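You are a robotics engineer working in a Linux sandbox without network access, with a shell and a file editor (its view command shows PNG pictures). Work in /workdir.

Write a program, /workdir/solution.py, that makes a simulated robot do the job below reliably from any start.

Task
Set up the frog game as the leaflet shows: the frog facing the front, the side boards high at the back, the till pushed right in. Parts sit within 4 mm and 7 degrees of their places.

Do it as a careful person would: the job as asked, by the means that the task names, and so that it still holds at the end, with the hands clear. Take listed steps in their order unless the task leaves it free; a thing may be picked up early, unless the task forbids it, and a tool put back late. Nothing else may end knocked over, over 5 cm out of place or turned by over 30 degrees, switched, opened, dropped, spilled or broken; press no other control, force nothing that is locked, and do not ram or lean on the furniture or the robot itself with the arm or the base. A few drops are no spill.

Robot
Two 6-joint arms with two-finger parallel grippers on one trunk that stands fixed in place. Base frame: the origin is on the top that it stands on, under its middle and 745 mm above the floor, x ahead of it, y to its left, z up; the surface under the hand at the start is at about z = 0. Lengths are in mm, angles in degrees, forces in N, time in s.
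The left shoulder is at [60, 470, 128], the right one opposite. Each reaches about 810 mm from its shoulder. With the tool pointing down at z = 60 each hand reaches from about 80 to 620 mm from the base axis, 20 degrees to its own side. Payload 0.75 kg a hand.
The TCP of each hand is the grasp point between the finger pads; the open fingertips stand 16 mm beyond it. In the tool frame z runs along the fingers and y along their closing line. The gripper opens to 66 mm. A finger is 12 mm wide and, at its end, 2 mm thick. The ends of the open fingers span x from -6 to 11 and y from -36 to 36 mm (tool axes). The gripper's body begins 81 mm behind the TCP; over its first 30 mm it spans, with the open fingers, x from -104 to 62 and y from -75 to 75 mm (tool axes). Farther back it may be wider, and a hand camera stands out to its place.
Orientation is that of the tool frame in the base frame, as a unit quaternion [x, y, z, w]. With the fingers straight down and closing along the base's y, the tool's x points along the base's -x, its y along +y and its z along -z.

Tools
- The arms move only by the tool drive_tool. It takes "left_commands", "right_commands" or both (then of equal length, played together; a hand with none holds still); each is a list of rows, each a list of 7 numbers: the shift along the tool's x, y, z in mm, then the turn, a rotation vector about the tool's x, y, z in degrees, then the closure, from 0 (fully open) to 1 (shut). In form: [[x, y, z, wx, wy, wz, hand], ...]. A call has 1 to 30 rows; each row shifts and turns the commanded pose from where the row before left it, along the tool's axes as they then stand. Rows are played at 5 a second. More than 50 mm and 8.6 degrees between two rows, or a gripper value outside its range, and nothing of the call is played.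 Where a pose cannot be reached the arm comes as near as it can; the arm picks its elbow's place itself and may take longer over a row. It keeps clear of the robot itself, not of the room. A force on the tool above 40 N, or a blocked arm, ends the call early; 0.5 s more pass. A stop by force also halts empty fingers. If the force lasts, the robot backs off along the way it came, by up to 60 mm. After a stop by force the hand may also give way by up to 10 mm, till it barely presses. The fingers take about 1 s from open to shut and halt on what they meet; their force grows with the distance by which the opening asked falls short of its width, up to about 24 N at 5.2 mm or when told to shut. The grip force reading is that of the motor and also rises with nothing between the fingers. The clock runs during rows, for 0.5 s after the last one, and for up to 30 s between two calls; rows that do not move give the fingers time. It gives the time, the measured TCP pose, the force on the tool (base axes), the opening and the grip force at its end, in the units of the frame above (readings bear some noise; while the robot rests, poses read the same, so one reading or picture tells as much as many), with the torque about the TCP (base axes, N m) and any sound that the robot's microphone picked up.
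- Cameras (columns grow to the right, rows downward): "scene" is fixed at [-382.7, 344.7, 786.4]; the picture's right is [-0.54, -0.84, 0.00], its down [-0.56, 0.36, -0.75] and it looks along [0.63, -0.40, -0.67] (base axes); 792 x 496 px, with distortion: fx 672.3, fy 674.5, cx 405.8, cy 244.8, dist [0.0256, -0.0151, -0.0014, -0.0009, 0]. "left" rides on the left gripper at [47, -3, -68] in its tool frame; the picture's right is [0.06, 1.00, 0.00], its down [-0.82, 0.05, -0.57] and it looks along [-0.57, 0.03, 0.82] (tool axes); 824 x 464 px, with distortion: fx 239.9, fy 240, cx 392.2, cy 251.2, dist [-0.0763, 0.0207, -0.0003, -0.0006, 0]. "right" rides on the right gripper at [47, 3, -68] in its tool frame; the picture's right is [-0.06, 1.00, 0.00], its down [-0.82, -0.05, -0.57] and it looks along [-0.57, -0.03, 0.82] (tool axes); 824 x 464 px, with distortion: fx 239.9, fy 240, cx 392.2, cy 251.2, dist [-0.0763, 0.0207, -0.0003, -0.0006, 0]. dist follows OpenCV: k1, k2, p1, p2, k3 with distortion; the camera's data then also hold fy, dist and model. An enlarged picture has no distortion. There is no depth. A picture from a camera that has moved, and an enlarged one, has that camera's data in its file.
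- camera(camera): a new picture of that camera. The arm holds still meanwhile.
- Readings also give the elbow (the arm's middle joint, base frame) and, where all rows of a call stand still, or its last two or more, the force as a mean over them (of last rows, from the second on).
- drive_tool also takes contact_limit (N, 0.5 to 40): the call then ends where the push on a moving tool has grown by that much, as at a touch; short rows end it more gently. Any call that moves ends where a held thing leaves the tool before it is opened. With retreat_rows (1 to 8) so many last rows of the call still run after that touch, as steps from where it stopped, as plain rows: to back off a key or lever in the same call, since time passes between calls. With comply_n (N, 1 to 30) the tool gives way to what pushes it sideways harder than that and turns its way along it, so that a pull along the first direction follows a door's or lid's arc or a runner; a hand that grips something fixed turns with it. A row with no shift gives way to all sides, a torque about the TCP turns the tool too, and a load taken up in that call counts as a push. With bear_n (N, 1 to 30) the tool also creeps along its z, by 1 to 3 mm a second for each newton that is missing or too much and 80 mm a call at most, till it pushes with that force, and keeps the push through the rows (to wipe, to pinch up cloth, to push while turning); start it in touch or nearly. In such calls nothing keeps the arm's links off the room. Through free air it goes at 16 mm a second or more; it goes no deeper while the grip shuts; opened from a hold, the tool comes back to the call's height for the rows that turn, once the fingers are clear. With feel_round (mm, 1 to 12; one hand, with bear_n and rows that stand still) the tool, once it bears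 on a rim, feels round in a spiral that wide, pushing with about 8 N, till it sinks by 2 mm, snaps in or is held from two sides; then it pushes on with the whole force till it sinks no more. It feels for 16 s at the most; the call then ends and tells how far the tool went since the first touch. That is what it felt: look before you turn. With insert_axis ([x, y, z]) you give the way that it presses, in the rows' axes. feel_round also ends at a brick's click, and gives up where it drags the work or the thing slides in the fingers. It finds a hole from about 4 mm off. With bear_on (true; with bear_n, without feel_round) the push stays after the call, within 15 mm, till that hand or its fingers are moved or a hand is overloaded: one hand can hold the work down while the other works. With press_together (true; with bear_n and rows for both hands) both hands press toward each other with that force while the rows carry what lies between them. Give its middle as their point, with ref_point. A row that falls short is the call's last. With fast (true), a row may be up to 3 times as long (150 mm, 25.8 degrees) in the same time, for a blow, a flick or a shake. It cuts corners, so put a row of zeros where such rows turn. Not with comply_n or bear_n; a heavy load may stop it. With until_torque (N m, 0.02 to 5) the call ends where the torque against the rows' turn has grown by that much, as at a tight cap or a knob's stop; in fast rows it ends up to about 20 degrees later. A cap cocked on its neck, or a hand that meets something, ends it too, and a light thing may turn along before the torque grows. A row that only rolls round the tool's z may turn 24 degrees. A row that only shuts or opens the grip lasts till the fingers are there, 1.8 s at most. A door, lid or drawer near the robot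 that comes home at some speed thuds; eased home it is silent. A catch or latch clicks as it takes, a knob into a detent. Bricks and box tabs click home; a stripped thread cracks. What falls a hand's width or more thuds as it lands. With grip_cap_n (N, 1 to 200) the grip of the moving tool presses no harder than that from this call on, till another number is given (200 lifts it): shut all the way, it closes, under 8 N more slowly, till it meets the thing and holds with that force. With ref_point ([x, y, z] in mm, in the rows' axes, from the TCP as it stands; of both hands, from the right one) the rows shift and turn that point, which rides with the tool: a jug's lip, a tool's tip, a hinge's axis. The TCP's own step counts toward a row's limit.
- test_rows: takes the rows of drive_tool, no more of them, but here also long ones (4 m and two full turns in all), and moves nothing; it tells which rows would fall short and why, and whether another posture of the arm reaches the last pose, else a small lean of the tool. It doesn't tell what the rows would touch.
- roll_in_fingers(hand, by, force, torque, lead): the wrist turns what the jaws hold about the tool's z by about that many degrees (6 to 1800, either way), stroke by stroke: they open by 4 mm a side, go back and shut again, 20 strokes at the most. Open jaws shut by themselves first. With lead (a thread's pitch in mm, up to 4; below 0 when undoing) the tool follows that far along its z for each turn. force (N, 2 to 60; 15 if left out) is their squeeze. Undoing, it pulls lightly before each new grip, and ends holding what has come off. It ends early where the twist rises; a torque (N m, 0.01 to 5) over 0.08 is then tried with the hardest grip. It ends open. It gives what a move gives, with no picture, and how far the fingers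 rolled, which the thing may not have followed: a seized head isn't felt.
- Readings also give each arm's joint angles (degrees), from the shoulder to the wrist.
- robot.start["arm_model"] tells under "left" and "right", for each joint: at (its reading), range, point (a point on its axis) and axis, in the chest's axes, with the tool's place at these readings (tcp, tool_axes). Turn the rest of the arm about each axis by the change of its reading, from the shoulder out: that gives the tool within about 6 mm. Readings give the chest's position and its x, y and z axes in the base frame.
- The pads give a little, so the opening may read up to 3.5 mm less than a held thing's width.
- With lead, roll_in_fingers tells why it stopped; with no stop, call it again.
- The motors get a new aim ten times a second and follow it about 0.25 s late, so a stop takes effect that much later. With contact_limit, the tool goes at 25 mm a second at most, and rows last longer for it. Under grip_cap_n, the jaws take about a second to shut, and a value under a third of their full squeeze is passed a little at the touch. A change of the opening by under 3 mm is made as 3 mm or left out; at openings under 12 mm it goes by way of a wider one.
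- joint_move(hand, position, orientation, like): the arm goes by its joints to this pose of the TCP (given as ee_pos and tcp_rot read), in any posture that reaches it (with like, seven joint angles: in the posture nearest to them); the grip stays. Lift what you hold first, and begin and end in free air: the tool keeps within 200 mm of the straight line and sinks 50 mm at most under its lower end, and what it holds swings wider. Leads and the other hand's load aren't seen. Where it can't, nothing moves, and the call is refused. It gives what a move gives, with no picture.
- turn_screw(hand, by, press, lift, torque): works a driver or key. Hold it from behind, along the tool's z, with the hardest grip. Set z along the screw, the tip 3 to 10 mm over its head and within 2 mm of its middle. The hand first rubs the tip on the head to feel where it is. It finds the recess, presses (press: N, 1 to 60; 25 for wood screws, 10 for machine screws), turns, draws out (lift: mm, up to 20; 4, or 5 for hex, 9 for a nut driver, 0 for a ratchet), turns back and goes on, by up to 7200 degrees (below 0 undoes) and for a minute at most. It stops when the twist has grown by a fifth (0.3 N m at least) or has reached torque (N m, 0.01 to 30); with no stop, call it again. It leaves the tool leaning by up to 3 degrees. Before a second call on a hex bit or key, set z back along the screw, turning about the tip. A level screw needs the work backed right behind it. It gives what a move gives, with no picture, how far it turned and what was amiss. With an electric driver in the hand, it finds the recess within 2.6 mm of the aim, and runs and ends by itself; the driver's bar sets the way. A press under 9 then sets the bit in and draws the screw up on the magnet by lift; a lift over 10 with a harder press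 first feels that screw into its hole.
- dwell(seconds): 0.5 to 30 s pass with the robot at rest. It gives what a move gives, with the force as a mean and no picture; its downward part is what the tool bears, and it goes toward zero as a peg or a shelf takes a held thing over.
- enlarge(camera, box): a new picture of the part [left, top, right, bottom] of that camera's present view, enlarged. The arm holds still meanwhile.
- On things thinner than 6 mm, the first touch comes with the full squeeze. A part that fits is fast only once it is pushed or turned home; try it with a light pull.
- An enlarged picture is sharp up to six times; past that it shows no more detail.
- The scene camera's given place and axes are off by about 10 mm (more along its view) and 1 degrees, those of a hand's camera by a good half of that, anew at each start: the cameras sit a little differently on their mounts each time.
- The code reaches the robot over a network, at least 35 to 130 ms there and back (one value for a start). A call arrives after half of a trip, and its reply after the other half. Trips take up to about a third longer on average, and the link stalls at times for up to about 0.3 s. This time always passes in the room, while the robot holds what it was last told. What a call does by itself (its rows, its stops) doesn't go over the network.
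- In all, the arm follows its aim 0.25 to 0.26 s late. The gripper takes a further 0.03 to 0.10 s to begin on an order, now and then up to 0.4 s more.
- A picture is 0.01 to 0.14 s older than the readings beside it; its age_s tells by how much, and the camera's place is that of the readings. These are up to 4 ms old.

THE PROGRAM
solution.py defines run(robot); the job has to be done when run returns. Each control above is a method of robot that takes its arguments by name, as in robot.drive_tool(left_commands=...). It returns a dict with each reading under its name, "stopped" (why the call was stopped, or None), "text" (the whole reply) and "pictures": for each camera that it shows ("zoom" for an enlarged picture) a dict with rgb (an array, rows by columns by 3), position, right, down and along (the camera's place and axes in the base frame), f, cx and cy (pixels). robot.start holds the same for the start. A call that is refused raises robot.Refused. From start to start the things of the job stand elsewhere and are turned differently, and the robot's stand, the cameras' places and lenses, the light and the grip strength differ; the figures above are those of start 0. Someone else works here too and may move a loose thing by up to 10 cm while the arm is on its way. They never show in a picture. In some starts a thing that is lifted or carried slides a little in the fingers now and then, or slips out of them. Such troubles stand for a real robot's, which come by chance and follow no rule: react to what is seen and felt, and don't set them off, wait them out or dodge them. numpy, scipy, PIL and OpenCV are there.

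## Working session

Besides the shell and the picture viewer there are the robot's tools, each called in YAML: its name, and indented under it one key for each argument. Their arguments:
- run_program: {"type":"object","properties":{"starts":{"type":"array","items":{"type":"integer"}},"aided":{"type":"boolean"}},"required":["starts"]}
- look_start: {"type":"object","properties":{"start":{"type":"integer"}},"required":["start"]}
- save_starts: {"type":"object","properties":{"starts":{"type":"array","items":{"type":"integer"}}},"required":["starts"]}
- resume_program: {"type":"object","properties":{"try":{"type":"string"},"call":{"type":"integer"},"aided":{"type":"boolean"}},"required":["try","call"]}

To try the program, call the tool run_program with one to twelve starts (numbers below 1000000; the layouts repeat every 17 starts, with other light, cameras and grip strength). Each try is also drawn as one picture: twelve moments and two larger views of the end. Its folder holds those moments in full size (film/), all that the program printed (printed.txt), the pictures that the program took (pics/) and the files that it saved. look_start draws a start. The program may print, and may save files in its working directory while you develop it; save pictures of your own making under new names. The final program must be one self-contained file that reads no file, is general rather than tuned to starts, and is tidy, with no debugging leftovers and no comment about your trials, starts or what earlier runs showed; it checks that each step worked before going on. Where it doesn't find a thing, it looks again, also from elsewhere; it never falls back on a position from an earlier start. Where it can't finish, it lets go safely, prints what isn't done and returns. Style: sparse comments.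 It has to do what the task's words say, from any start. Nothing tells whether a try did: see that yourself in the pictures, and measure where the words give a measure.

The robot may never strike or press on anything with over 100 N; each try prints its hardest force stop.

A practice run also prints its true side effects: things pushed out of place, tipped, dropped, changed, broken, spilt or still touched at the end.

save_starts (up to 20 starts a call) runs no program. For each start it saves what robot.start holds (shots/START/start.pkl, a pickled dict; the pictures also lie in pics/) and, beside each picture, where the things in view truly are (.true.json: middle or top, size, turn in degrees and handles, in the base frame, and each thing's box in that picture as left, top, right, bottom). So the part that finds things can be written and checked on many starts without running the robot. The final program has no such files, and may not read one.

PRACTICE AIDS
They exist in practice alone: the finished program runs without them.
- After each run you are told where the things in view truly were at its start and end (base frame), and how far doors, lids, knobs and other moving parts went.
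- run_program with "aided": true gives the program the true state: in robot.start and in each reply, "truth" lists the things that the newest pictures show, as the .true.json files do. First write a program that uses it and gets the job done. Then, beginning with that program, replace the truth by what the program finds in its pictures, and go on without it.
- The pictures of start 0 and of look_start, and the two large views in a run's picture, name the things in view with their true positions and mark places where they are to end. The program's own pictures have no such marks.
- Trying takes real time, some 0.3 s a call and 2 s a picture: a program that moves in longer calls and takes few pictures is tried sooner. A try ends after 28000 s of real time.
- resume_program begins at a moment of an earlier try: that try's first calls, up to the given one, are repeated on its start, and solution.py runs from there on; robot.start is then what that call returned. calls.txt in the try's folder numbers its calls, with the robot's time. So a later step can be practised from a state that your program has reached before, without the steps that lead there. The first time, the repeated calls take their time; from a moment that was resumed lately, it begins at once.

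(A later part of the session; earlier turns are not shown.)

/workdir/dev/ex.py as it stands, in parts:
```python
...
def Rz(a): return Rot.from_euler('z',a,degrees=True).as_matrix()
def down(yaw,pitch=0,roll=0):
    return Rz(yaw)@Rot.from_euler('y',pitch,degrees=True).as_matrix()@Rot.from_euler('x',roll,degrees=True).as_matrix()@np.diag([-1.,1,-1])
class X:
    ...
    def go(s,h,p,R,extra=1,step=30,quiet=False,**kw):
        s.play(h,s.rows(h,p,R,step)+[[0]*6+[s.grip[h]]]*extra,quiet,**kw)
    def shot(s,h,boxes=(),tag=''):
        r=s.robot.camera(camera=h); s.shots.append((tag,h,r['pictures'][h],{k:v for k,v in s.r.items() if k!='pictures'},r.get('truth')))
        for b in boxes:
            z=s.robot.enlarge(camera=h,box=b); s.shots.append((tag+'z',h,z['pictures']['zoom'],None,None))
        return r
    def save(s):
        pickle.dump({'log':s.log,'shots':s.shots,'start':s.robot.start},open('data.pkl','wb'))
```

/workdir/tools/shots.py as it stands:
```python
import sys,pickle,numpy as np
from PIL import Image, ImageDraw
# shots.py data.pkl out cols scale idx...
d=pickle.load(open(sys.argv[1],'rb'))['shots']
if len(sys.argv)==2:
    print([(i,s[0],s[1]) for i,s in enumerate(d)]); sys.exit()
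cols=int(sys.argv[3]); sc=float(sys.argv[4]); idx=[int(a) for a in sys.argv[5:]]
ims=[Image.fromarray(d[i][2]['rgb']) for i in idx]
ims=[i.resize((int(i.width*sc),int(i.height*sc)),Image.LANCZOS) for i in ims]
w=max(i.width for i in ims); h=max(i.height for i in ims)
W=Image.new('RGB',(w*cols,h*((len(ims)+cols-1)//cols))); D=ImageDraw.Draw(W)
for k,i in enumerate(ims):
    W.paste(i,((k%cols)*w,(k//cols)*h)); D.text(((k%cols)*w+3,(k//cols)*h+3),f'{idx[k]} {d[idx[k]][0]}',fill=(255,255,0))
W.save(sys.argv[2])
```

View /tmp/a.png

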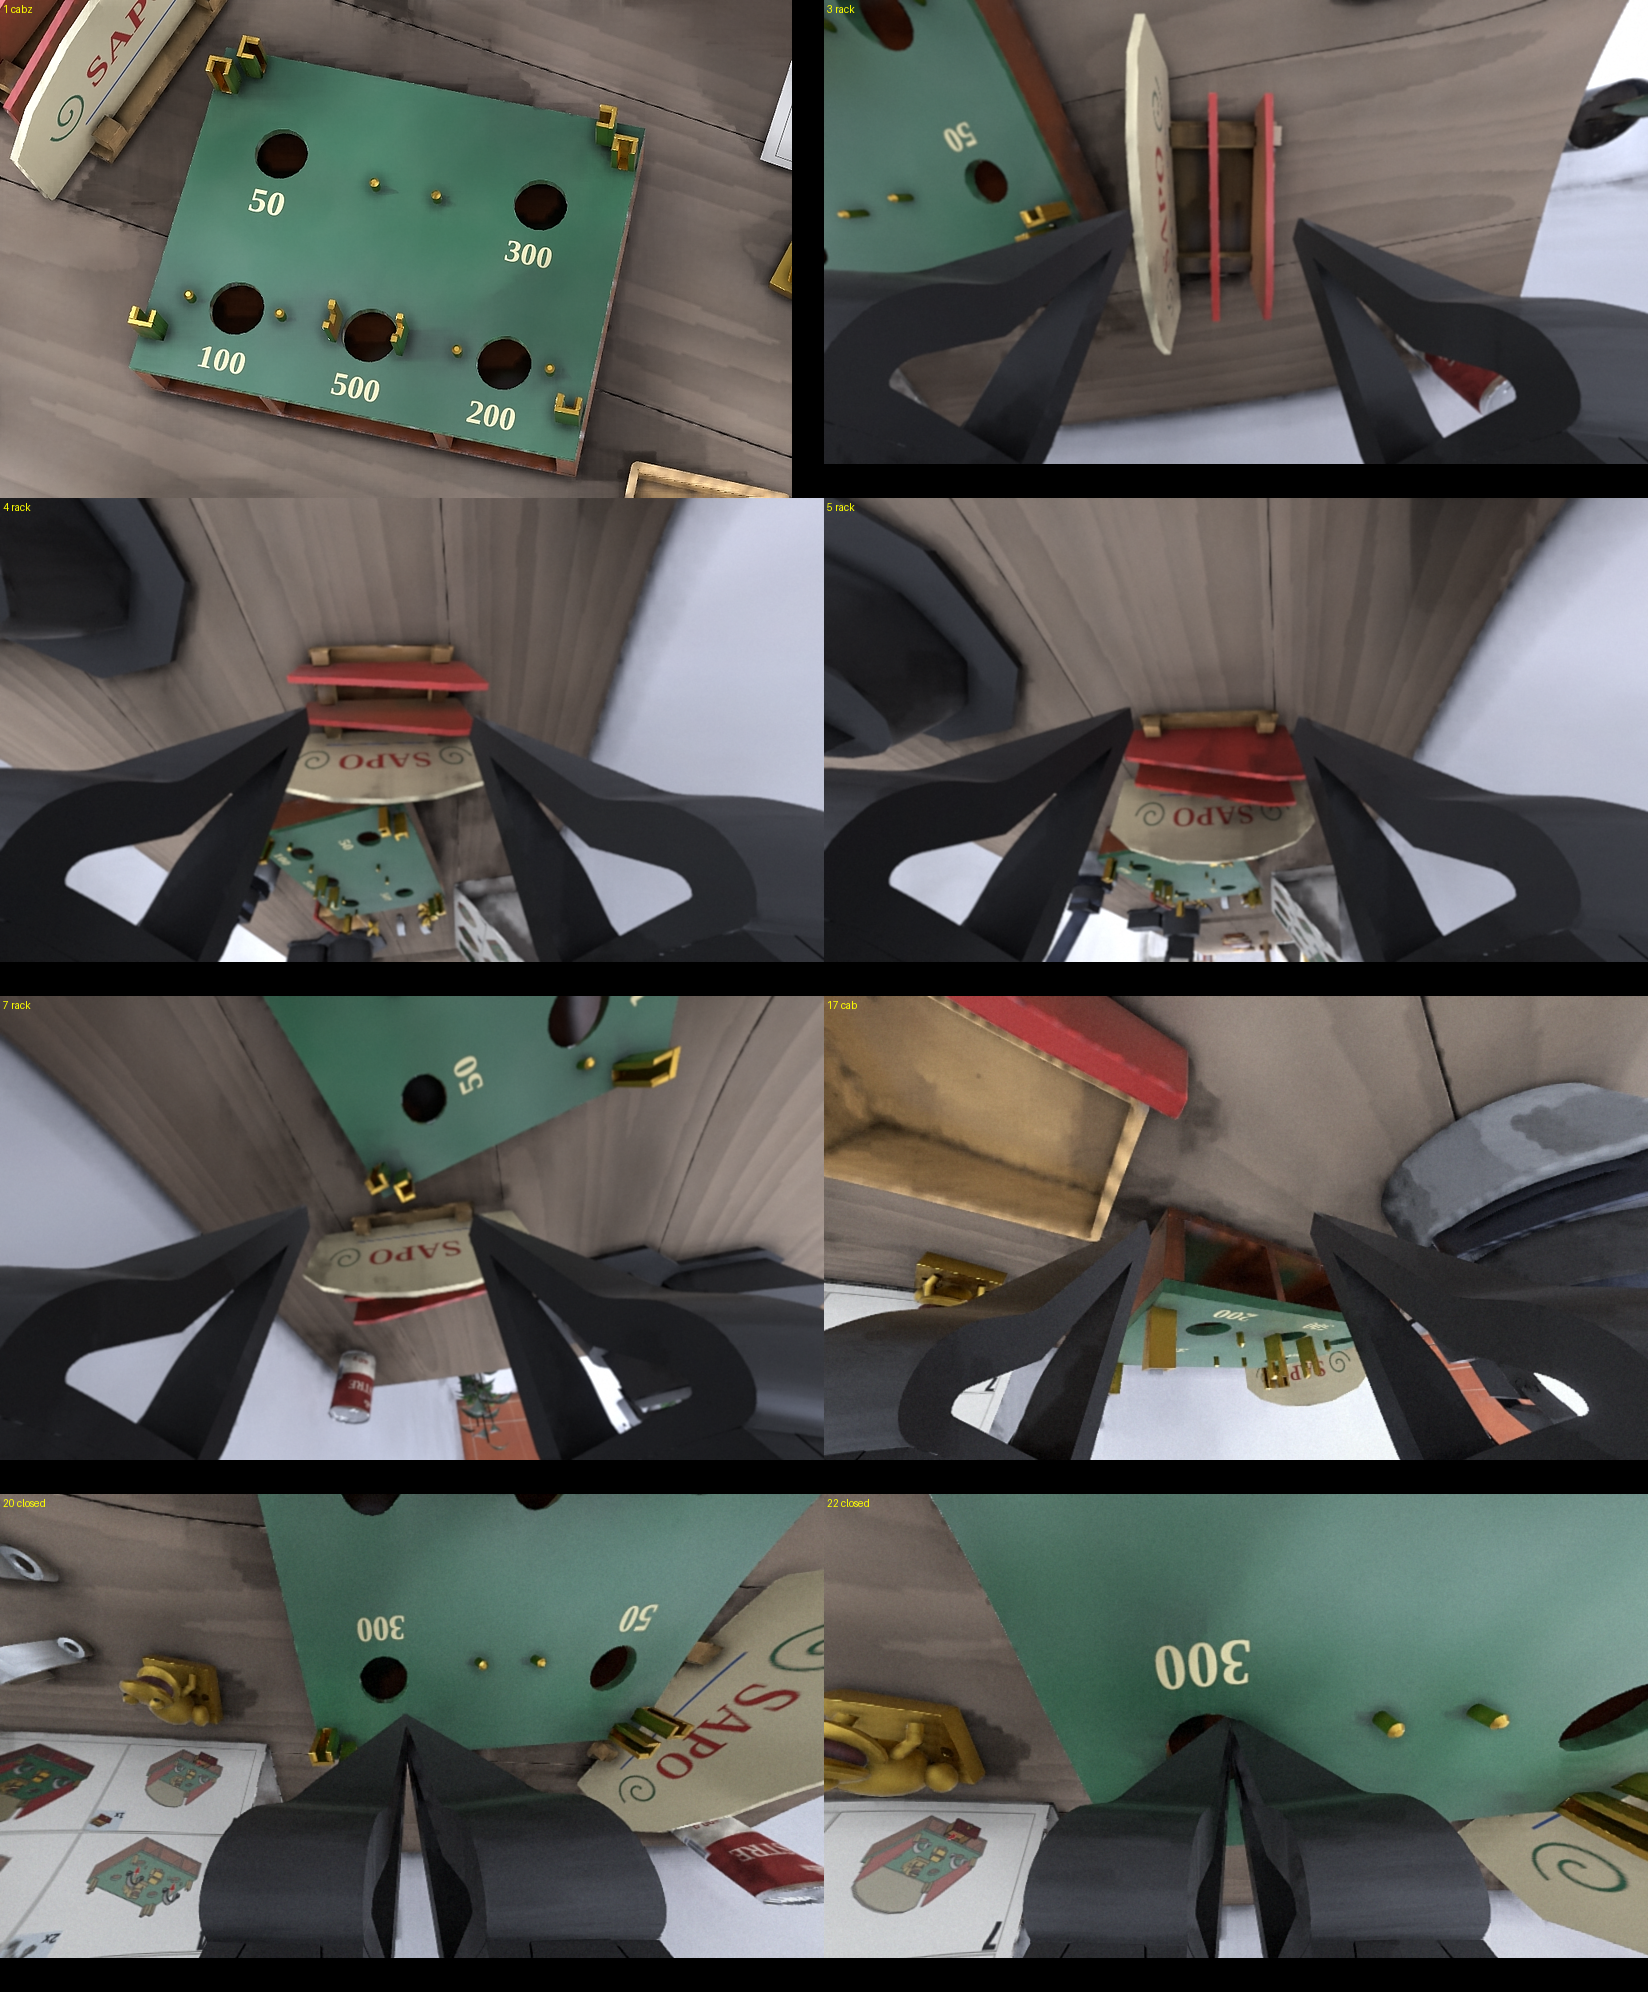

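```bash
cd /workdir
cat > /tmp/h.py <<'E'
import pickle,numpy as np,cv2
np.set_printoptions(suppress=True,precision=1,linewidth=200)
d=pickle.load(open('/workdir/runs/004_start6/data.pkl','rb'))['shots']
p=d[1][2]; im=p['rgb'].astype(float)
K=np.array([[p['f'],0,p['cx']],[0,p['f'],p['cy']],[0,0,1]])
R=np.array([p['right'],p['down'],p['along']]); C=p['position']
def back(uv,z):
    r=R.T@np.linalg.solve(K,[*uv,1]); return C+r*(z-C[2])/r[2]
c=[(131,367),(573,460),(645,128)]
for z in (50,55,60):
    P=[back(u,z) for u in c]; print(z,P,np.linalg.norm(P[0]-P[1]),np.linalg.norm(P[2]-P[1]))
z=56
P=[back(u,z) for u in c]; ex=(P[1]-P[0]); ex/=np.linalg.norm(ex); ey=np.cross([0,0,1],ex); O=(P[0]+P[2])/2
def loc(uv,zz): q=back(uv,zz)-O; return np.array([q@ex,q@ey])
s=4
g=np.stack(np.meshgrid(np.arange(-160*s,160*s)/s,np.arange(130*s,-130*s,-1)/s),-1)
W=O+g[...,:1]*ex+g[...,1:]*ey
q=(W-C)@R.T; uv=(q[...,:2]/q[...,2:]*p['f']+[p['cx'],p['cy']]).astype(np.float32)
out=cv2.remap(p['rgb'],uv[...,0],uv[...,1],cv2.INTER_CUBIC)
for u in [(281,153),(540,205),(237,308),(370,335),(504,362)]: print(loc(u,z))
for u in [(375,183),(436,195),(189,295),(280,313),(457,350),(550,368)]: print(loc(u,z+9))
print('mast',O)
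cv2.imwrite('/tmp/a.png',out[...,::-1])
E
python3 /tmp/h.py;  python3 tools/shots.py runs/004_start6/data.pkl /tmp/b.png 2 1 9 12 16 19
```

```text
50 [array([ 77.8, 146.1,  50. ]), array([ 119.8, -128.5,   50. ]), array([338., -95.,  50.])] 277.7871123890205 220.77605069839552
55 [array([ 77.1, 144.3,  55. ]), array([ 118.9, -128.9,   55. ]), array([336. , -95.6,  55. ])] 276.44046165996764 219.7057770378448
60 [array([ 76.4, 142.6,  60. ]), array([ 118. , -129.3,   60. ]), array([334.1, -96.1,  60. ])] 275.0938109309148 218.6355033772942
[-85.8  44.7]
[83.5 44.6]
[-85.  -60.2]
[ -0.3 -59.9]
[ 84.1 -59.4]
[-20.1  34.3]
[19.3 34.5]
[-113.7  -60.5]
[-55.9 -60. ]
[ 55.5 -60.2]
[113.2 -59.5]
mast [206.3  24.2  56. ]
```

View /tmp/b.png

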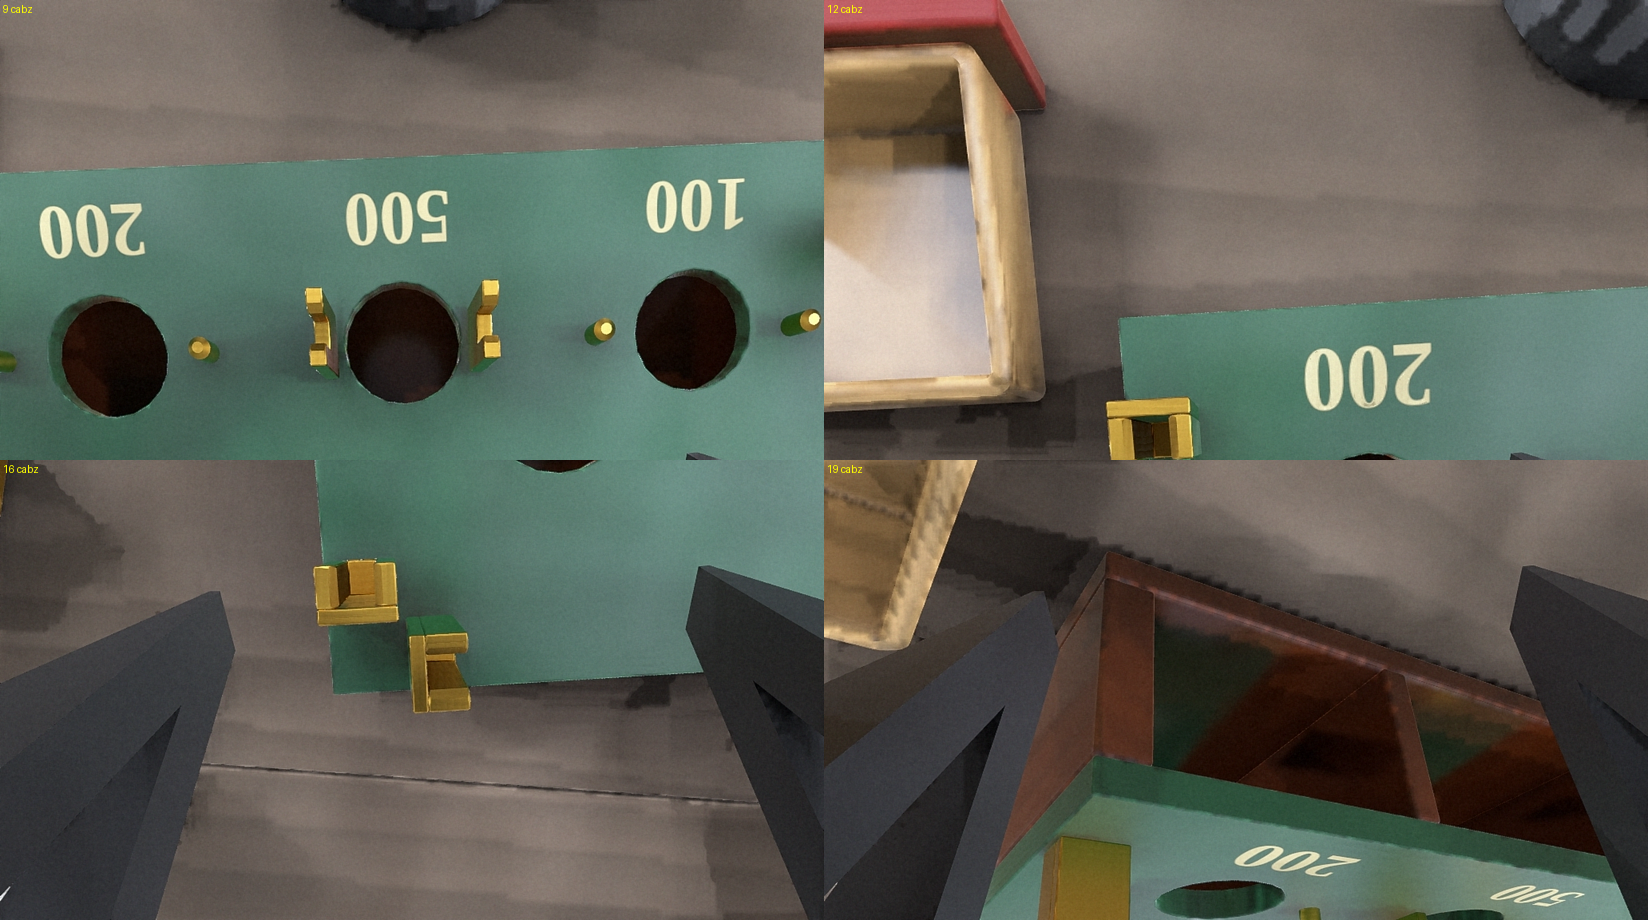

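```bash
cd /workdir; mkdir -p src; cat > src/a_base.py <<'E'
"""Sets up the frog game: frog, paddle wheel, bridges, back board, side boards, till.

Every part has a small solid model. Its edges are fitted to the hand cameras' pictures, both to
find the part and to steer it, in the fingers, onto its place on the cabinet.
"""
import cv2
import numpy as np
from scipy.spatial import ConvexHull
from scipy.spatial.transform import Rotation


# ---------------------------------------------------------------- poses (4 x 4, mm and degrees)

def pose(p=(0, 0, 0), R=None):
    T = np.eye(4)
    T[:3, 3] = p
    if R is not None:
        T[:3, :3] = R
    return T


def shift(x=0.0, y=0.0, z=0.0):
    return pose((x, y, z))


def turn(x=0.0, y=0.0, z=0.0):
    return pose(R=Rotation.from_rotvec([x, y, z], degrees=True).as_matrix())


def to_pose(v):
    return shift(*v[:3]) @ turn(*v[3:])


def to_vec(T):
    return np.r_[T[:3, 3], Rotation.from_matrix(T[:3, :3]).as_rotvec(degrees=True)]


def inv(T):
    return pose(-T[:3, :3].T @ T[:3, 3], T[:3, :3].T)


def apply(T, P):
    return np.asarray(P, float) @ T[:3, :3].T + T[:3, 3]


def norm(v):
    return np.linalg.norm(v, axis=-1)


def unit(v):
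    return v / np.maximum(norm(v), 1e-9)[..., None]


def wrap(angle):
    return (angle + 180) % 360 - 180


def yaw_of(T):
    return np.degrees(np.arctan2(T[1, 0] - T[0, 1], T[0, 0] + T[1, 1]))


def tilt_of(T):
    return np.degrees(np.arccos(np.clip(T[2, 2], -1, 1)))


def flat(x, y, yaw, z=0.0):
    return shift(x, y, z) @ turn(z=yaw)


E
cat > src/b_solid.py <<'E'
# ---------------------------------------------------------------- solid models

class Solid:
    """A convex piece of one colour, with points along its edges. Unseen pieces only hide others."""

    def __init__(self, points, colour, seen=True, creases=False, step=1.0):
        points = np.asarray(points, float)
        hull = ConvexHull(points)
        eq = hull.equations
        self.points, self.colour = points[hull.vertices], colour
        self.planes = eq[np.unique(np.round(eq, 4) + 0.0, axis=0, return_index=True)[1]]
        rows = []
        for i, (corners, others) in enumerate(zip(hull.simplices, hull.neighbors) if seen else ()):
            for k, j in enumerate(others):
                bend = eq[i, :3] @ eq[j, :3]
                if j < i or bend > 0.9999:
                    continue
                a, b = points[np.delete(corners, k)]
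                n = max(1, int(norm(b - a) / step))
                along = a + (b - a) * ((np.arange(n) + 0.5) / n)[:, None]
                rest = np.r_[unit(b - a), eq[i, :3], eq[j, :3], creases and bend < 0.6]
                rows.append(np.c_[along, np.tile(rest, (n, 1))])
        self.edges = np.vstack(rows) if rows else np.zeros((0, 13))


class Model:
    """Solids, and the rims of upright round holes in them: (x, y, radius, top, colour)."""

    def __init__(self, solids, holes=()):
        self.solids = solids
        self.planes = np.vstack([s.planes for s in solids])
        self.starts = np.cumsum([0] + [len(s.planes) for s in solids[:-1]])
        self.points = np.vstack([s.points for s in solids])
        edges = [s.edges for s in solids]
        colours = [np.full(len(s.edges), s.colour) for s in solids]
        for x, y, r, top, colour in holes:
            a = np.linspace(0, 2 * np.pi, max(24, int(6 * r)), endpoint=False)
            c, s, o = np.cos(a), np.sin(a), np.zeros(len(a))
            edges.append(np.c_[x + r * c, y + r * s, o + top, -s, c, o, o, o, o + 1, -c, -s, o, o])
            colours.append(np.full(len(a), colour))
        self.edges, self.colours = np.vstack(edges), np.concatenate(colours)
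        self.solid_colours = np.array([s.colour for s in solids])

    def cast(self, origin, rays):
        """How far along each ray the model begins (inf: missed), and the colour there."""
        slope = (rays @ self.planes[:, :3].T).astype(np.float32)
        gap = (self.planes[:, :3] @ origin + self.planes[:, 3]).astype(np.float32)
        slope[slope == 0] = 1e-9
        t = -gap / slope
        enter = np.maximum.reduceat(np.where(slope < 0, t, -np.inf), self.starts, axis=1)
        leave = np.minimum.reduceat(np.where(slope > 0, t, np.inf), self.starts, axis=1)
        enter[(enter >= leave) | (enter <= 0)] = np.inf
        return enter.min(1), self.solid_colours[enter.argmin(1)]


def box(xs, ys, zs):
    return np.array([(x, y, z) for x in xs for y in ys for z in zs], float)


def slab(outline, axis, span):
    """A flat outline drawn out along an axis."""
    return np.vstack([np.insert(np.array(outline, float), axis, s, axis=1) for s in span])


def lathe(centre, axis, profile, n=12):
    """Rings (place along the axis, radius) round an axis through centre."""
    a = (np.arange(n) + 0.5) * 2 * np.pi / n
    ring = np.c_[np.cos(a), np.sin(a)]
    return np.vstack([slab(np.array(centre) + r * ring, axis, [s]) for s, r in profile])


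def egg(centre, radii, lean=0.0):
    lat = np.radians(np.linspace(-78, 78, 7))
    ball = lathe((0, 0), 2, zip(np.sin(lat), np.cos(lat)), 14)
    return apply(shift(*centre) @ turn(x=lean), ball * radii)


E
cat > src/d_vision.py <<'E'
# ---------------------------------------------------------------- fitting models to pictures

class Frame:
    """A pose to be estimated. It is believed to within sigma, along and about its own axes."""

    def __init__(self, T, sigma=None):
        self.T, self.prior = T.copy(), T.copy()
        self.sigma = None if sigma is None else np.repeat(sigma, 6 // len(sigma)).astype(float)


def chained(frames):
    T = np.eye(4)
    for f in frames:
        T = T @ f.T
    return T


def camera_pose(picture):
    u, _, vt = np.linalg.svd(np.c_[picture["right"], picture["down"], picture["along"]])
    return pose(picture["position"], u @ vt)


class View:
    """A picture, the chain of frames that leads to its camera, and the things in it."""

    def __init__(self, picture, chain, gains=(1, 1, 1)):
        self.rgb = cv2.GaussianBlur(picture["rgb"].astype(np.float32), (0, 0), 0.6) * np.float32(gains)
        self.f = np.array([picture["f"], picture.get("fy", picture["f"])])
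        self.c = np.array([picture["cx"], picture["cy"]])
        self.dist = np.array(picture.get("dist", np.zeros(5)), float)
        self.size = np.array(self.rgb.shape[1::-1])
        self.chain, self.things = chain, []

    def add(self, model, chain, fitted=True):
        self.things.append((model, chain, fitted))
        return self

    def relative(self, chain):
        return inv(chained(self.chain)) @ chained(chain)

    def project(self, P):
        xy = P[:, :2] / np.maximum(P[:, 2:], 1.0)
        x, y = xy.T
        k1, k2, p1, p2, k3 = self.dist
        r2 = x * x + y * y
        q = np.minimum(r2, 6.0)
        xy = xy * (1 + q * (k1 + q * (k2 + q * k3)))[:, None]
        xy += np.c_[2 * p1 * x * y + p2 * (q + 2 * x * x), p1 * (q + 2 * y * y) + 2 * p2 * x * y]
        return xy * self.f + self.c

    def rays(self, uv):
        uv = np.asarray(uv, float).reshape(-1, 2)
        P = np.c_[(uv - self.c) / self.f, np.ones(len(uv))]
        for _ in range(8 if self.dist.any() else 0):
            P[:, :2] += (uv - self.project(P)) / self.f
        return P

    def inside(self, uv, margin=3):
        return ((uv > margin) & (uv < self.size - 1 - margin)).all(1)

    def cast(self, rays):
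        """Depth, colour and index of the nearest modelled thing along each ray."""
        depth = np.full(len(rays), np.inf)
        colour, index = np.full(len(rays), -1), np.full(len(rays), -1)
        for k, (model, chain, _) in enumerate(self.things):
            T = inv(self.relative(chain))
            t, c = model.cast(T[:3, 3], rays @ T[:3, :3].T)
            near = t < depth
            depth[near], colour[near], index[near] = t[near], c[near], k
        return depth, colour, index

    def outline(self, model, chain, most=400):
        """The model's visible edge points: place, outward normal in the picture, colour, crease."""
        T = self.relative(chain)
        E = model.edges
        sight = inv(T)[:3, 3] - E[:, :3]
        a, b = (E[:, 6:9] * sight).sum(1) > 0, (E[:, 9:12] * sight).sum(1) > 0
        crease = a & b & (E[:, 12] > 0)
        P = apply(T, E[:, :3])
        uv = self.project(P)
        k = np.flatnonzero(((a != b) | crease) & (P[:, 2] > 15) & self.inside(uv))
        cell = 2.0
        while True:
            k = k[np.unique((uv[k] // cell) @ [1, 4096], return_index=True)[1]]
            if len(k) <= 1.5 * most:
                break
            cell *= 1.5
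        E, P, uv, crease, colour = E[k], P[k], uv[k], crease[k], model.colours[k]
        along = self.project(P + 0.1 * E[:, 3:6] @ T[:3, :3].T) - uv
        normal = unit(along[:, ::-1] * [1, -1])
        out = self.project(P + 0.1 * (E[:, 6:9] + E[:, 9:12]) @ T[:3, :3].T) - uv
        normal *= np.where((out * normal).sum(1) < 0, -1, 1)[:, None]
        keep = norm(along) > 0.03 * self.f[0] / P[:, 2]
        keep &= self.cast(P / P[:, 2:])[0] > P[:, 2] - 0.5
        depth, beyond, _ = self.cast(self.rays(uv + 1.5 * normal))
        rim = model.rims[k]
        keep &= crease | rim | ((depth > P[:, 2] - 0.5) & (beyond != colour))
        return E[keep, :3], normal[keep], colour[keep], crease[keep]

    def match(self, model, chain, reach, most=400):
        """Looks along each edge point's normal for the edge in the picture."""
        P, normal, colour, crease = self.outline(model, chain, most)
        if len(P) == 0:
            return P, normal, np.zeros((0, 2)), np.zeros(0)
        uv = self.project(apply(self.relative(chain), P))
        offsets = np.arange(-np.ceil(reach) - 4, np.ceil(reach) + 5)
        at = (uv[:, None] + offsets[:, None] * normal[:, None]).astype(np.float32)
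        side = (normal[:, None, ::-1] * [1, -1]).astype(np.float32)
        strip = sum(cv2.remap(self.rgb, at + s * side, None, cv2.INTER_LINEAR,
                              borderMode=cv2.BORDER_REPLICATE) for s in (-1, 0, 1)) / 3
        inner, outer = strip[:, 1:-5], strip[:, 5:-1]
        slope = norm(strip[:, 4:-2] - strip[:, 2:-4])
        contrast = slope / (np.maximum(norm(inner), norm(outer)) + 20)
        own, other = likeness(inner, colour), likeness(outer, colour)
        agrees = np.where(crease[:, None], np.minimum(own, other), own * (1 - 0.8 * other))
        offsets = offsets[3:-3]
        quality = np.minimum(contrast / 0.1, 1) * agrees
        peak = (slope[:, 1:-1] >= slope[:, :-2]) & (slope[:, 1:-1] > slope[:, 2:])
        score = quality[:, 1:-1] * peak * np.exp(-0.7 * (offsets[1:-1] / reach) ** 2)
        i, j = np.arange(len(P)), score.argmax(1) + 1
        lo, mid, hi = slope[i, j - 1], slope[i, j], slope[i, j + 1]
        found = offsets[j] + np.clip(0.5 * (hi - lo) / np.maximum(2 * mid - lo - hi, 1e-6), -0.5, 0.5)
        weight = quality[i, j] * (score[i, j - 1] > 0.08)
        return P, normal, uv + found[:, None] * normal, weight


def fit(views, reaches=(12, 6, 3, 2), most=400):
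    """Moves all free frames till the models' edges lie on those in the pictures.

    Returns, by model, the share of its visible edge points that were met, and their number.
    """
    frames = []
    for v in views:
        for f in v.chain + [f for _, chain, fitted in v.things if fitted for f in chain]:
            if f.sigma is not None and f not in frames:
                frames.append(f)
    slot = {f: slice(6 * k, 6 * k + 6) for k, f in enumerate(frames)}
    for reach in reaches:
        matches = [(v, model, chain, *v.match(model, chain, reach, most))
                   for v in views for model, chain, fitted in v.things if fitted]
        for width in (0.6 * reach, 0.4 * reach, 0.25 * reach, 0.25 * reach):
            H, g = np.zeros((6 * len(frames),) * 2), np.zeros(6 * len(frames))
            met = {}
            for v, model, chain, P, normal, target, weight in matches:
                Q = apply(v.relative(chain), P)
                uv = v.project(Q)
                miss = ((target - uv) * normal).sum(1)
                met.setdefault(model, []).extend((np.abs(miss) < 1.2) & (weight > 0.15))
                grad = np.stack([((v.project(Q + d) - uv) * normal).sum(1) for d in np.eye(3) * 0.01], 1) * 100
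                J = np.zeros((len(P), len(g)))
                for sign, links in ((1, chain), (-1, v.chain)):
                    for k, f in enumerate(links):
                        if f in slot:
                            T = inv(v.relative(links[:k + 1]))
                            d = grad @ T[:3, :3].T
                            J[:, slot[f]] += sign * np.c_[d, np.radians(np.cross(apply(T, Q), d))]
                w = weight / (1 + (miss / (width + 0.3)) ** 2) ** 2 / (1 + 0.5 * width) ** 2
                H += J.T @ (J * w[:, None])
                g += J.T @ (miss * w)
            for f in frames:
                H[slot[f], slot[f]] += np.diag(f.sigma ** -2)
                g[slot[f]] += to_vec(inv(f.T) @ f.prior) / f.sigma ** 2
            step = np.linalg.solve(H, g) if frames else g
            for f in frames:
                f.T = f.T @ to_pose(step[slot[f]])
    for f in frames:
        f.spread = np.sqrt(np.diag(np.linalg.inv(H))[slot[f]])
    return {model: (np.mean(m) if m else 0.0, len(m)) for model, m in met.items()}


E
python3 - <<'E'
import re
p='/workdir/src/b_solid.py'; s=open(p).read()
s=s.replace("""        self.edges, self.colours = np.vstack(edges), np.concatenate(colours)
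""","""        self.edges, self.colours = np.vstack(edges), np.concatenate(colours)
        self.rims = np.arange(len(self.edges)) >= sum(len(s.edges) for s in solids)
""")
open(p,'w').write(s)
E
cat > src/c_models.py <<'E'
# ---------------------------------------------------------------- the game's parts

GREEN, BRASS, STEEL, RED, CREAM, WOOD, BROWN, BLACK = range(8)


def ramp(x, lo, hi):
    return np.clip((x - lo) / (hi - lo), 0, 1)


def likeness(rgb, colour):
    """How well white-balanced pixels suit a colour, or one colour for each row, from 0 to 1."""
    if np.ndim(colour):
        out = np.zeros(rgb.shape[:-1], np.float32)
        for c in np.unique(colour):
            out[colour == c] = likeness(rgb[colour == c], c)
        return out
    R, G, B = np.moveaxis(np.log(rgb + 8), -1, 0)
    r, b = R - G, B - G
    if colour == GREEN:
        return ramp(r, 0.0, -0.12) * ramp(b, -0.6, -0.45)
    if colour == BRASS:
        return ramp(b, -0.3, -0.5) * ramp(r, 0.6, 0.45)
    if colour == BLACK:
        return ramp(G, 4.5, 4.2) * ramp(np.abs(r), 0.25, 0.12)
    return np.ones_like(r)


TOP = 56.0
HOLES = [(-85, 45), (85, 45), (-85, -60), (0, -60), (85, -60)]
PINS = [(-20, 35), (20, 35), (-114, -60), (-56, -60), (56, -60), (114, -60)]


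def cabinet_model(TH=8, HR=16, HX=85, HY=45, HF=-60):
    solids = [Solid(box((-140, 140), (-110, 110), (TOP - TH, TOP)), GREEN)]
    for x, y in PINS:
        solids.append(Solid(lathe((x, y), 2, [(TOP, 3), (TOP + 8, 3), (TOP + 10, 1.5)], 8), BRASS, seen=False))
    return Model(solids, [(x, y, HR, TOP, GREEN) for x, y in [(-HX, HY), (HX, HY), (-HX, HF), (0, HF), (HX, HF)]])


E
cat > build.sh <<'E'
#!/bin/bash
cd /workdir; cat src/[a-z]_*.py > dev/fg.py
E
chmod +x build.sh; ./build.sh
cat > dev/vz.py <<'E'
import sys,json,pickle,glob; sys.path.insert(0,'/workdir/dev')
from fg import *
import fg
np.set_printoptions(suppress=True,precision=2,linewidth=220)
def loadpic(path):
    p=json.load(open(path[:-4]+'.json')); p['rgb']=cv2.imread(path)[...,::-1].copy(); return p
def draw(v,scale=2,crop=None,allm=True,gain=1.0,most=1500):
    im=np.clip(v.rgb*gain,0,255).astype(np.uint8)
    x0=y0=0
    if crop is not None:
        x0,y0,x1,y1=[int(a) for a in crop]; x0=max(x0,0); y0=max(y0,0); im=im[y0:y1,x0:x1]
    im=cv2.resize(im,None,fx=scale,fy=scale,interpolation=cv2.INTER_CUBIC)
    for model,chain,fitted in v.things:
        if not (fitted or allm) or len(model.edges)==0: continue
        P,n,c,cr=v.outline(model,chain,most)
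        if not len(P): continue
        uv=(v.project(apply(v.relative(chain),P))-[x0,y0]+0.5)*scale-0.5
        for u,k in zip(uv,cr):
            cv2.circle(im,(int(round(u[0]*16)),int(round(u[1]*16))),10,(0,255,255) if k else ((255,0,255) if fitted else (80,160,255)),-1,cv2.LINE_AA,4)
    return im
def around(v,model,chain,m=12):
    uv=v.project(apply(v.relative(chain),model.points)); return np.r_[np.maximum(uv.min(0)-m,0),np.minimum(uv.max(0)+m,v.size)]
def tile(ims,cols,out='/tmp/a.png',labels=None):
    w=max(i.shape[1] for i in ims); h=max(i.shape[0] for i in ims)
    W=np.zeros((h*((len(ims)+cols-1)//cols),w*cols,3),np.uint8)
    for k,i in enumerate(ims):
        W[(k//cols)*h:(k//cols)*h+i.shape[0],(k%cols)*w:(k%cols)*w+i.shape[1]]=i
        if labels: cv2.putText(W,str(labels[k]),((k%cols)*w+4,(k//cols)*h+14),0,0.45,(255,255,0),1)
    cv2.imwrite(out,W[...,::-1])
def fitcrop(v,model,chain,size=520,**kw):
    b=around(v,model,chain); s=size/max(b[2]-b[0],b[3]-b[1],1)
    return draw(v,s,b,**kw)
E
cat > /tmp/t.py <<'E'
import sys; sys.path.insert(0,'/workdir/dev')
from vz import *
import time
M=cabinet_model()
ims=[]
d=pickle.load(open('/workdir/runs/004_start6/data.pkl','rb'))['shots']
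L=[(loadpic(f'/workdir/runs/003_start15/pics/{n}_right.png'),flat(221,-15,-78)) for n in ['007','060','066','072','079','086','092']]
L+=[(d[i][2],flat(225,16,-82)) for i in (1,8,11,14,20,21,22,3,7)]
for p,C in L:
    cam=Frame(camera_pose(p),(15,4)); v=View(p,[cam]).add(M,[Frame(C)])
    t=time.time(); r=fit([v],(40,30,20,12,6,3,2))
    D=cam.T@inv(cam.prior)
    print(np.array(r[M]),cam.T[:3,3]-cam.prior[:3,3],to_vec(D)[3:],cam.spread,round(time.time()-t,2))
    ims.append(draw(v,1))
tile([ims[i] for i in (1,3,4,7,8,10)],2)
E
python3 /tmp/t.py
```

```text
[  0.84 416.  ] [ -4.15   6.67 -10.9 ] [-1.69 -3.73  0.99] [1.2  0.84 0.66 0.26 0.24 0.11] 0.05
[  0.76 476.  ] [ -5.29   4.92 -12.52] [-0.61 -3.81  1.16] [0.68 0.61 0.16 0.14 0.12 0.08] 0.05
[  0.73 402.  ] [ -4.23   3.48 -12.47] [-0.55 -3.67  2.12] [0.42 0.28 0.09 0.08 0.09 0.06] 0.05
[  0.74 438.  ] [ -6.06   4.24 -12.01] [-0.95 -3.47  0.98] [0.48 0.33 0.19 0.11 0.1  0.07] 0.05
[  0.72 578.  ] [ -3.21   3.63 -11.  ] [-1.27 -3.27  2.58] [0.33 0.39 0.2  0.09 0.07 0.06] 0.06
[  0.69 504.  ] [-5.12  4.85 -9.74] [-1.9  -3.09  1.91] [0.25 0.53 0.31 0.16 0.06 0.06] 0.05
[  0.86 285.  ] [ 3.1  -1.62 -8.27] [-1.85 -1.5   3.67] [0.98 1.26 1.58 0.37 0.38 0.15] 0.04
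[  0.82 457.  ] [20.55 -2.62  9.79] [-0.22  0.39 -0.89] [3.48 3.53 0.89 0.18 0.18 0.05] 0.04
[  0.76 491.  ] [-9.92 -5.74  1.33] [3.42 1.24 0.29] [0.64 0.61 0.12 0.14 0.12 0.07] 0.05
[  0.74 588.  ] [-9.63 -1.66  0.5 ] [ 3.03  0.84 -0.51] [0.26 0.32 0.27 0.08 0.07 0.04] 0.06
[  0.53 480.  ] [ 1.76  3.41 -6.65] [ 0.11  3.72 -0.59] [0.7  1.43 1.34 0.53 0.23 0.05] 0.05
[  0.73 513.  ] [-11.6   -2.07  -1.36] [2.62 0.62 0.22] [0.46 0.47 0.23 0.11 0.09 0.09] 0.05
[  0.53 480.  ] [-2.93  1.75 -0.01] [ 1.87  4.02 -1.98] [0.54 0.67 0.36 0.29 0.16 0.14] 0.05
[  0.54 456.  ] [-10.23  -1.05  -2.29] [ 2.73  0.71 -0.15] [0.31 0.22 0.23 0.11 0.1  0.07] 0.05
[  0.58 351.  ] [-14.99  -1.38   9.67] [ 2.96 -4.19 -2.01] [4.65 4.   5.44 0.58 1.58 0.61] 0.04
[  0.83 347.  ] [-10.08  -4.43  -7.02] [-0.66 -2.78 -3.91] [0.85 1.16 1.03 0.38 0.2  0.12] 0.04
```

View /tmp/a.png

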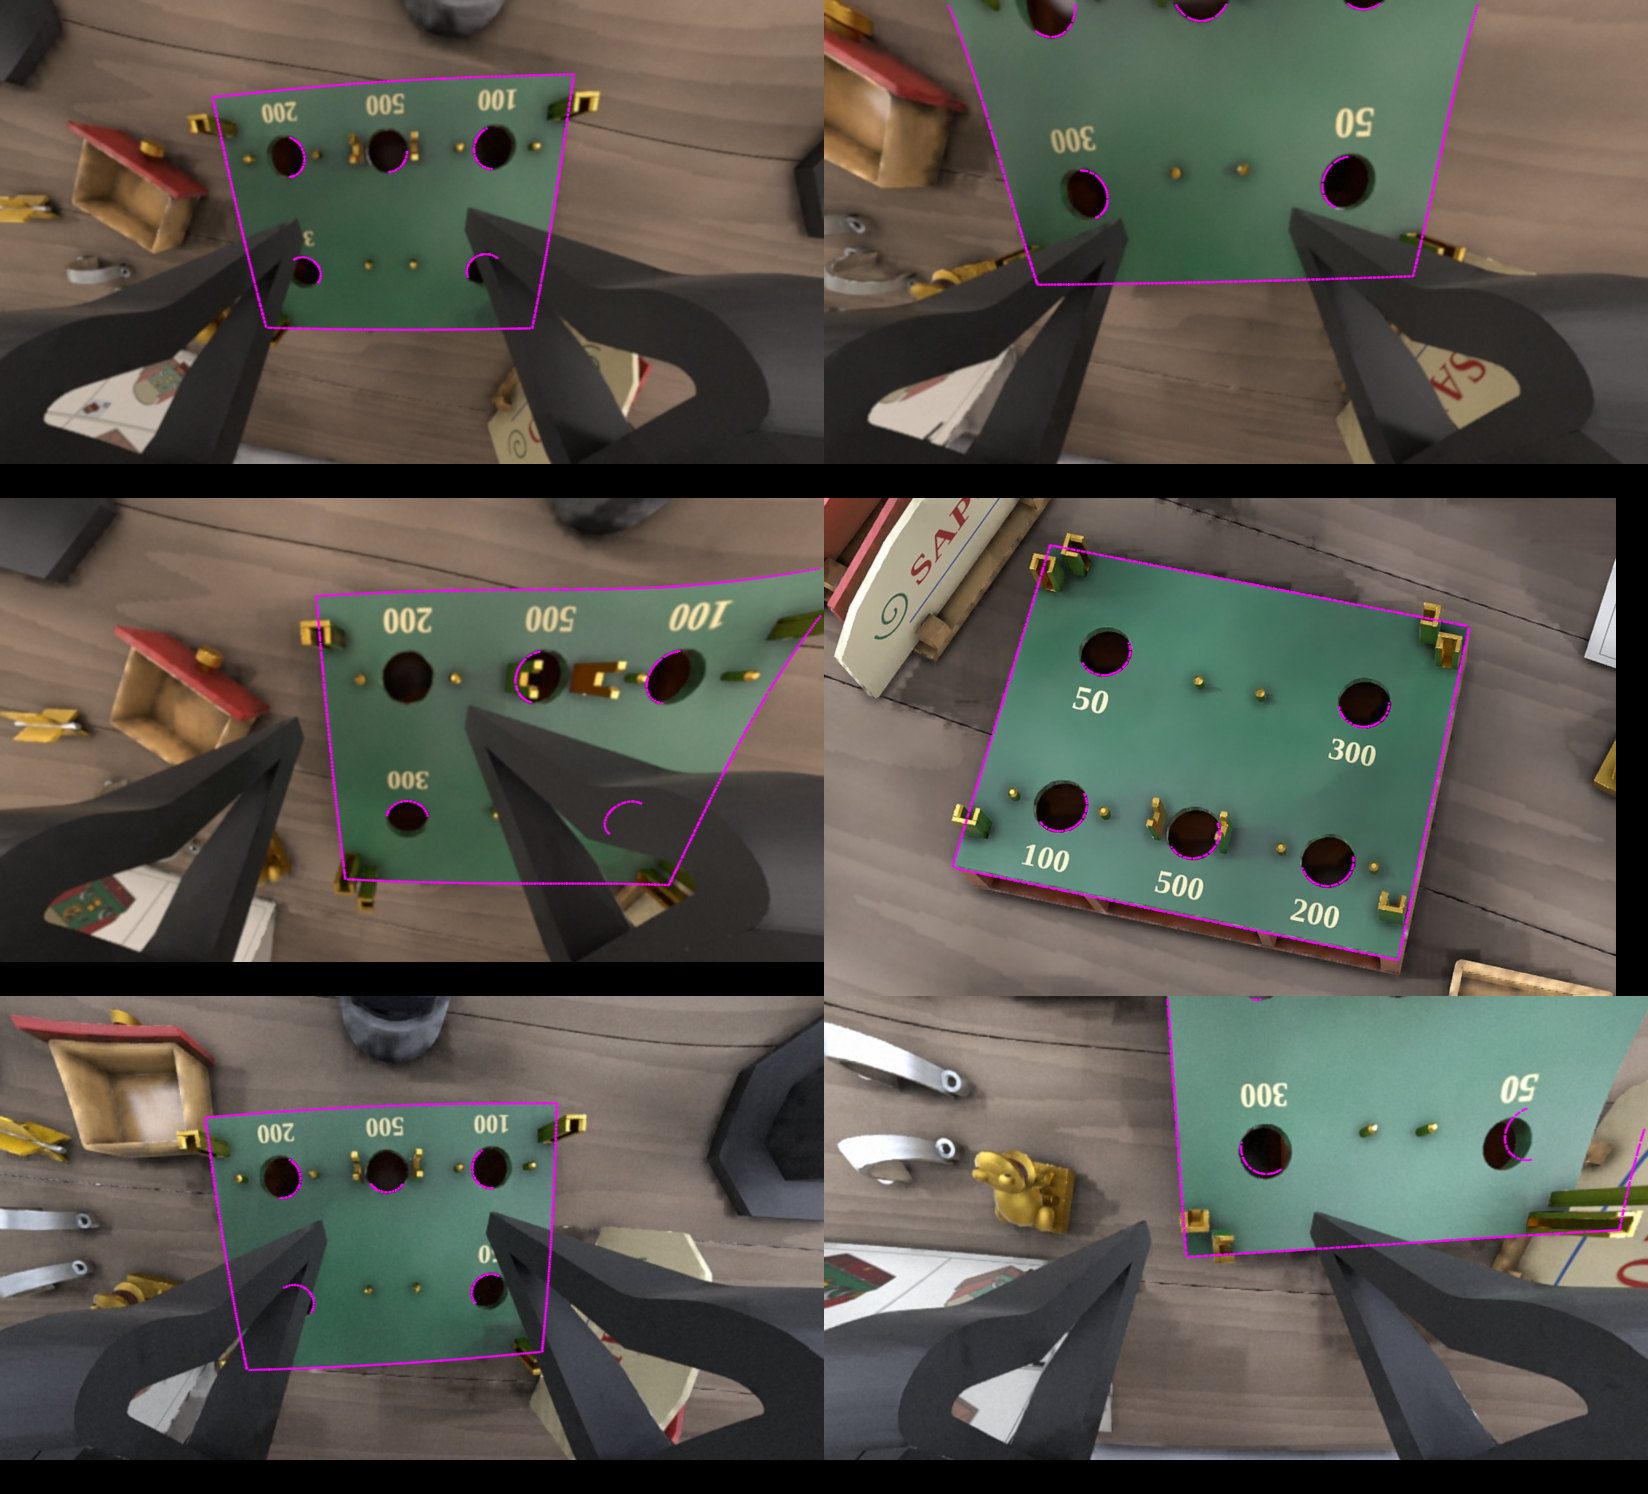

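```bash
cd /workdir; cat > solution.py <<'E'
import sys; sys.path.insert(0,'/workdir/dev')
from ex import *
def run(robot):
    x=X(robot)
    T={t['name']:t for t in robot.start['truth']}
    print(robot.start['truth'])
    sc=robot.start['pictures']['scene']
    def uv(P):
        q=np.array([sc['right'],sc['down'],sc['along']])@(np.array(P)-sc['position']); return q[:2]/q[2]*sc['f']+[sc['cx'],sc['cy']], sc['f']/q[2]
    def bx(P,size):
        u,s=uv(P); h=max(size*s/2,41); return [int(u[0]-1.6*h),int(u[1]-h),int(u[0]+1.6*h),int(u[1]+h)]
    x.go('left',[400,480,330],down(0),quiet=True)
    x.go('right',[330,-560,380],down(0),quiet=True)
    x.shot('scene',tag='all')
    for t in robot.start['truth']:
        n=t['name']
        if 'leaflet' in n or 'tin' in n or 'rest' in n: continue
        z=robot.enlarge(camera='scene',box=bx(t['centre'],max(t['size'])*0.95+25)); x.shots.append((n,'scene',z['pictures']['zoom'],None,t))
    c=T['frog game cabinet']; Rc=Rz(c['yaw']); pc=np.array([*c['centre'][:2],0])
    for P in ([-70,-70,50],[70,-70,50],[-90,80,70],[90,80,70]):
        z=robot.enlarge(camera='scene',box=bx(pc+Rc@P,130)); x.shots.append(('cabpart','scene',z['pictures']['zoom'],None,c))
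    z=robot.enlarge(camera='scene',box=bx([0,0,50],200)); x.shots.append(('mast','scene',z['pictures']['zoom'],None,c))
    x.save()
E
```

```text
(no output)
```

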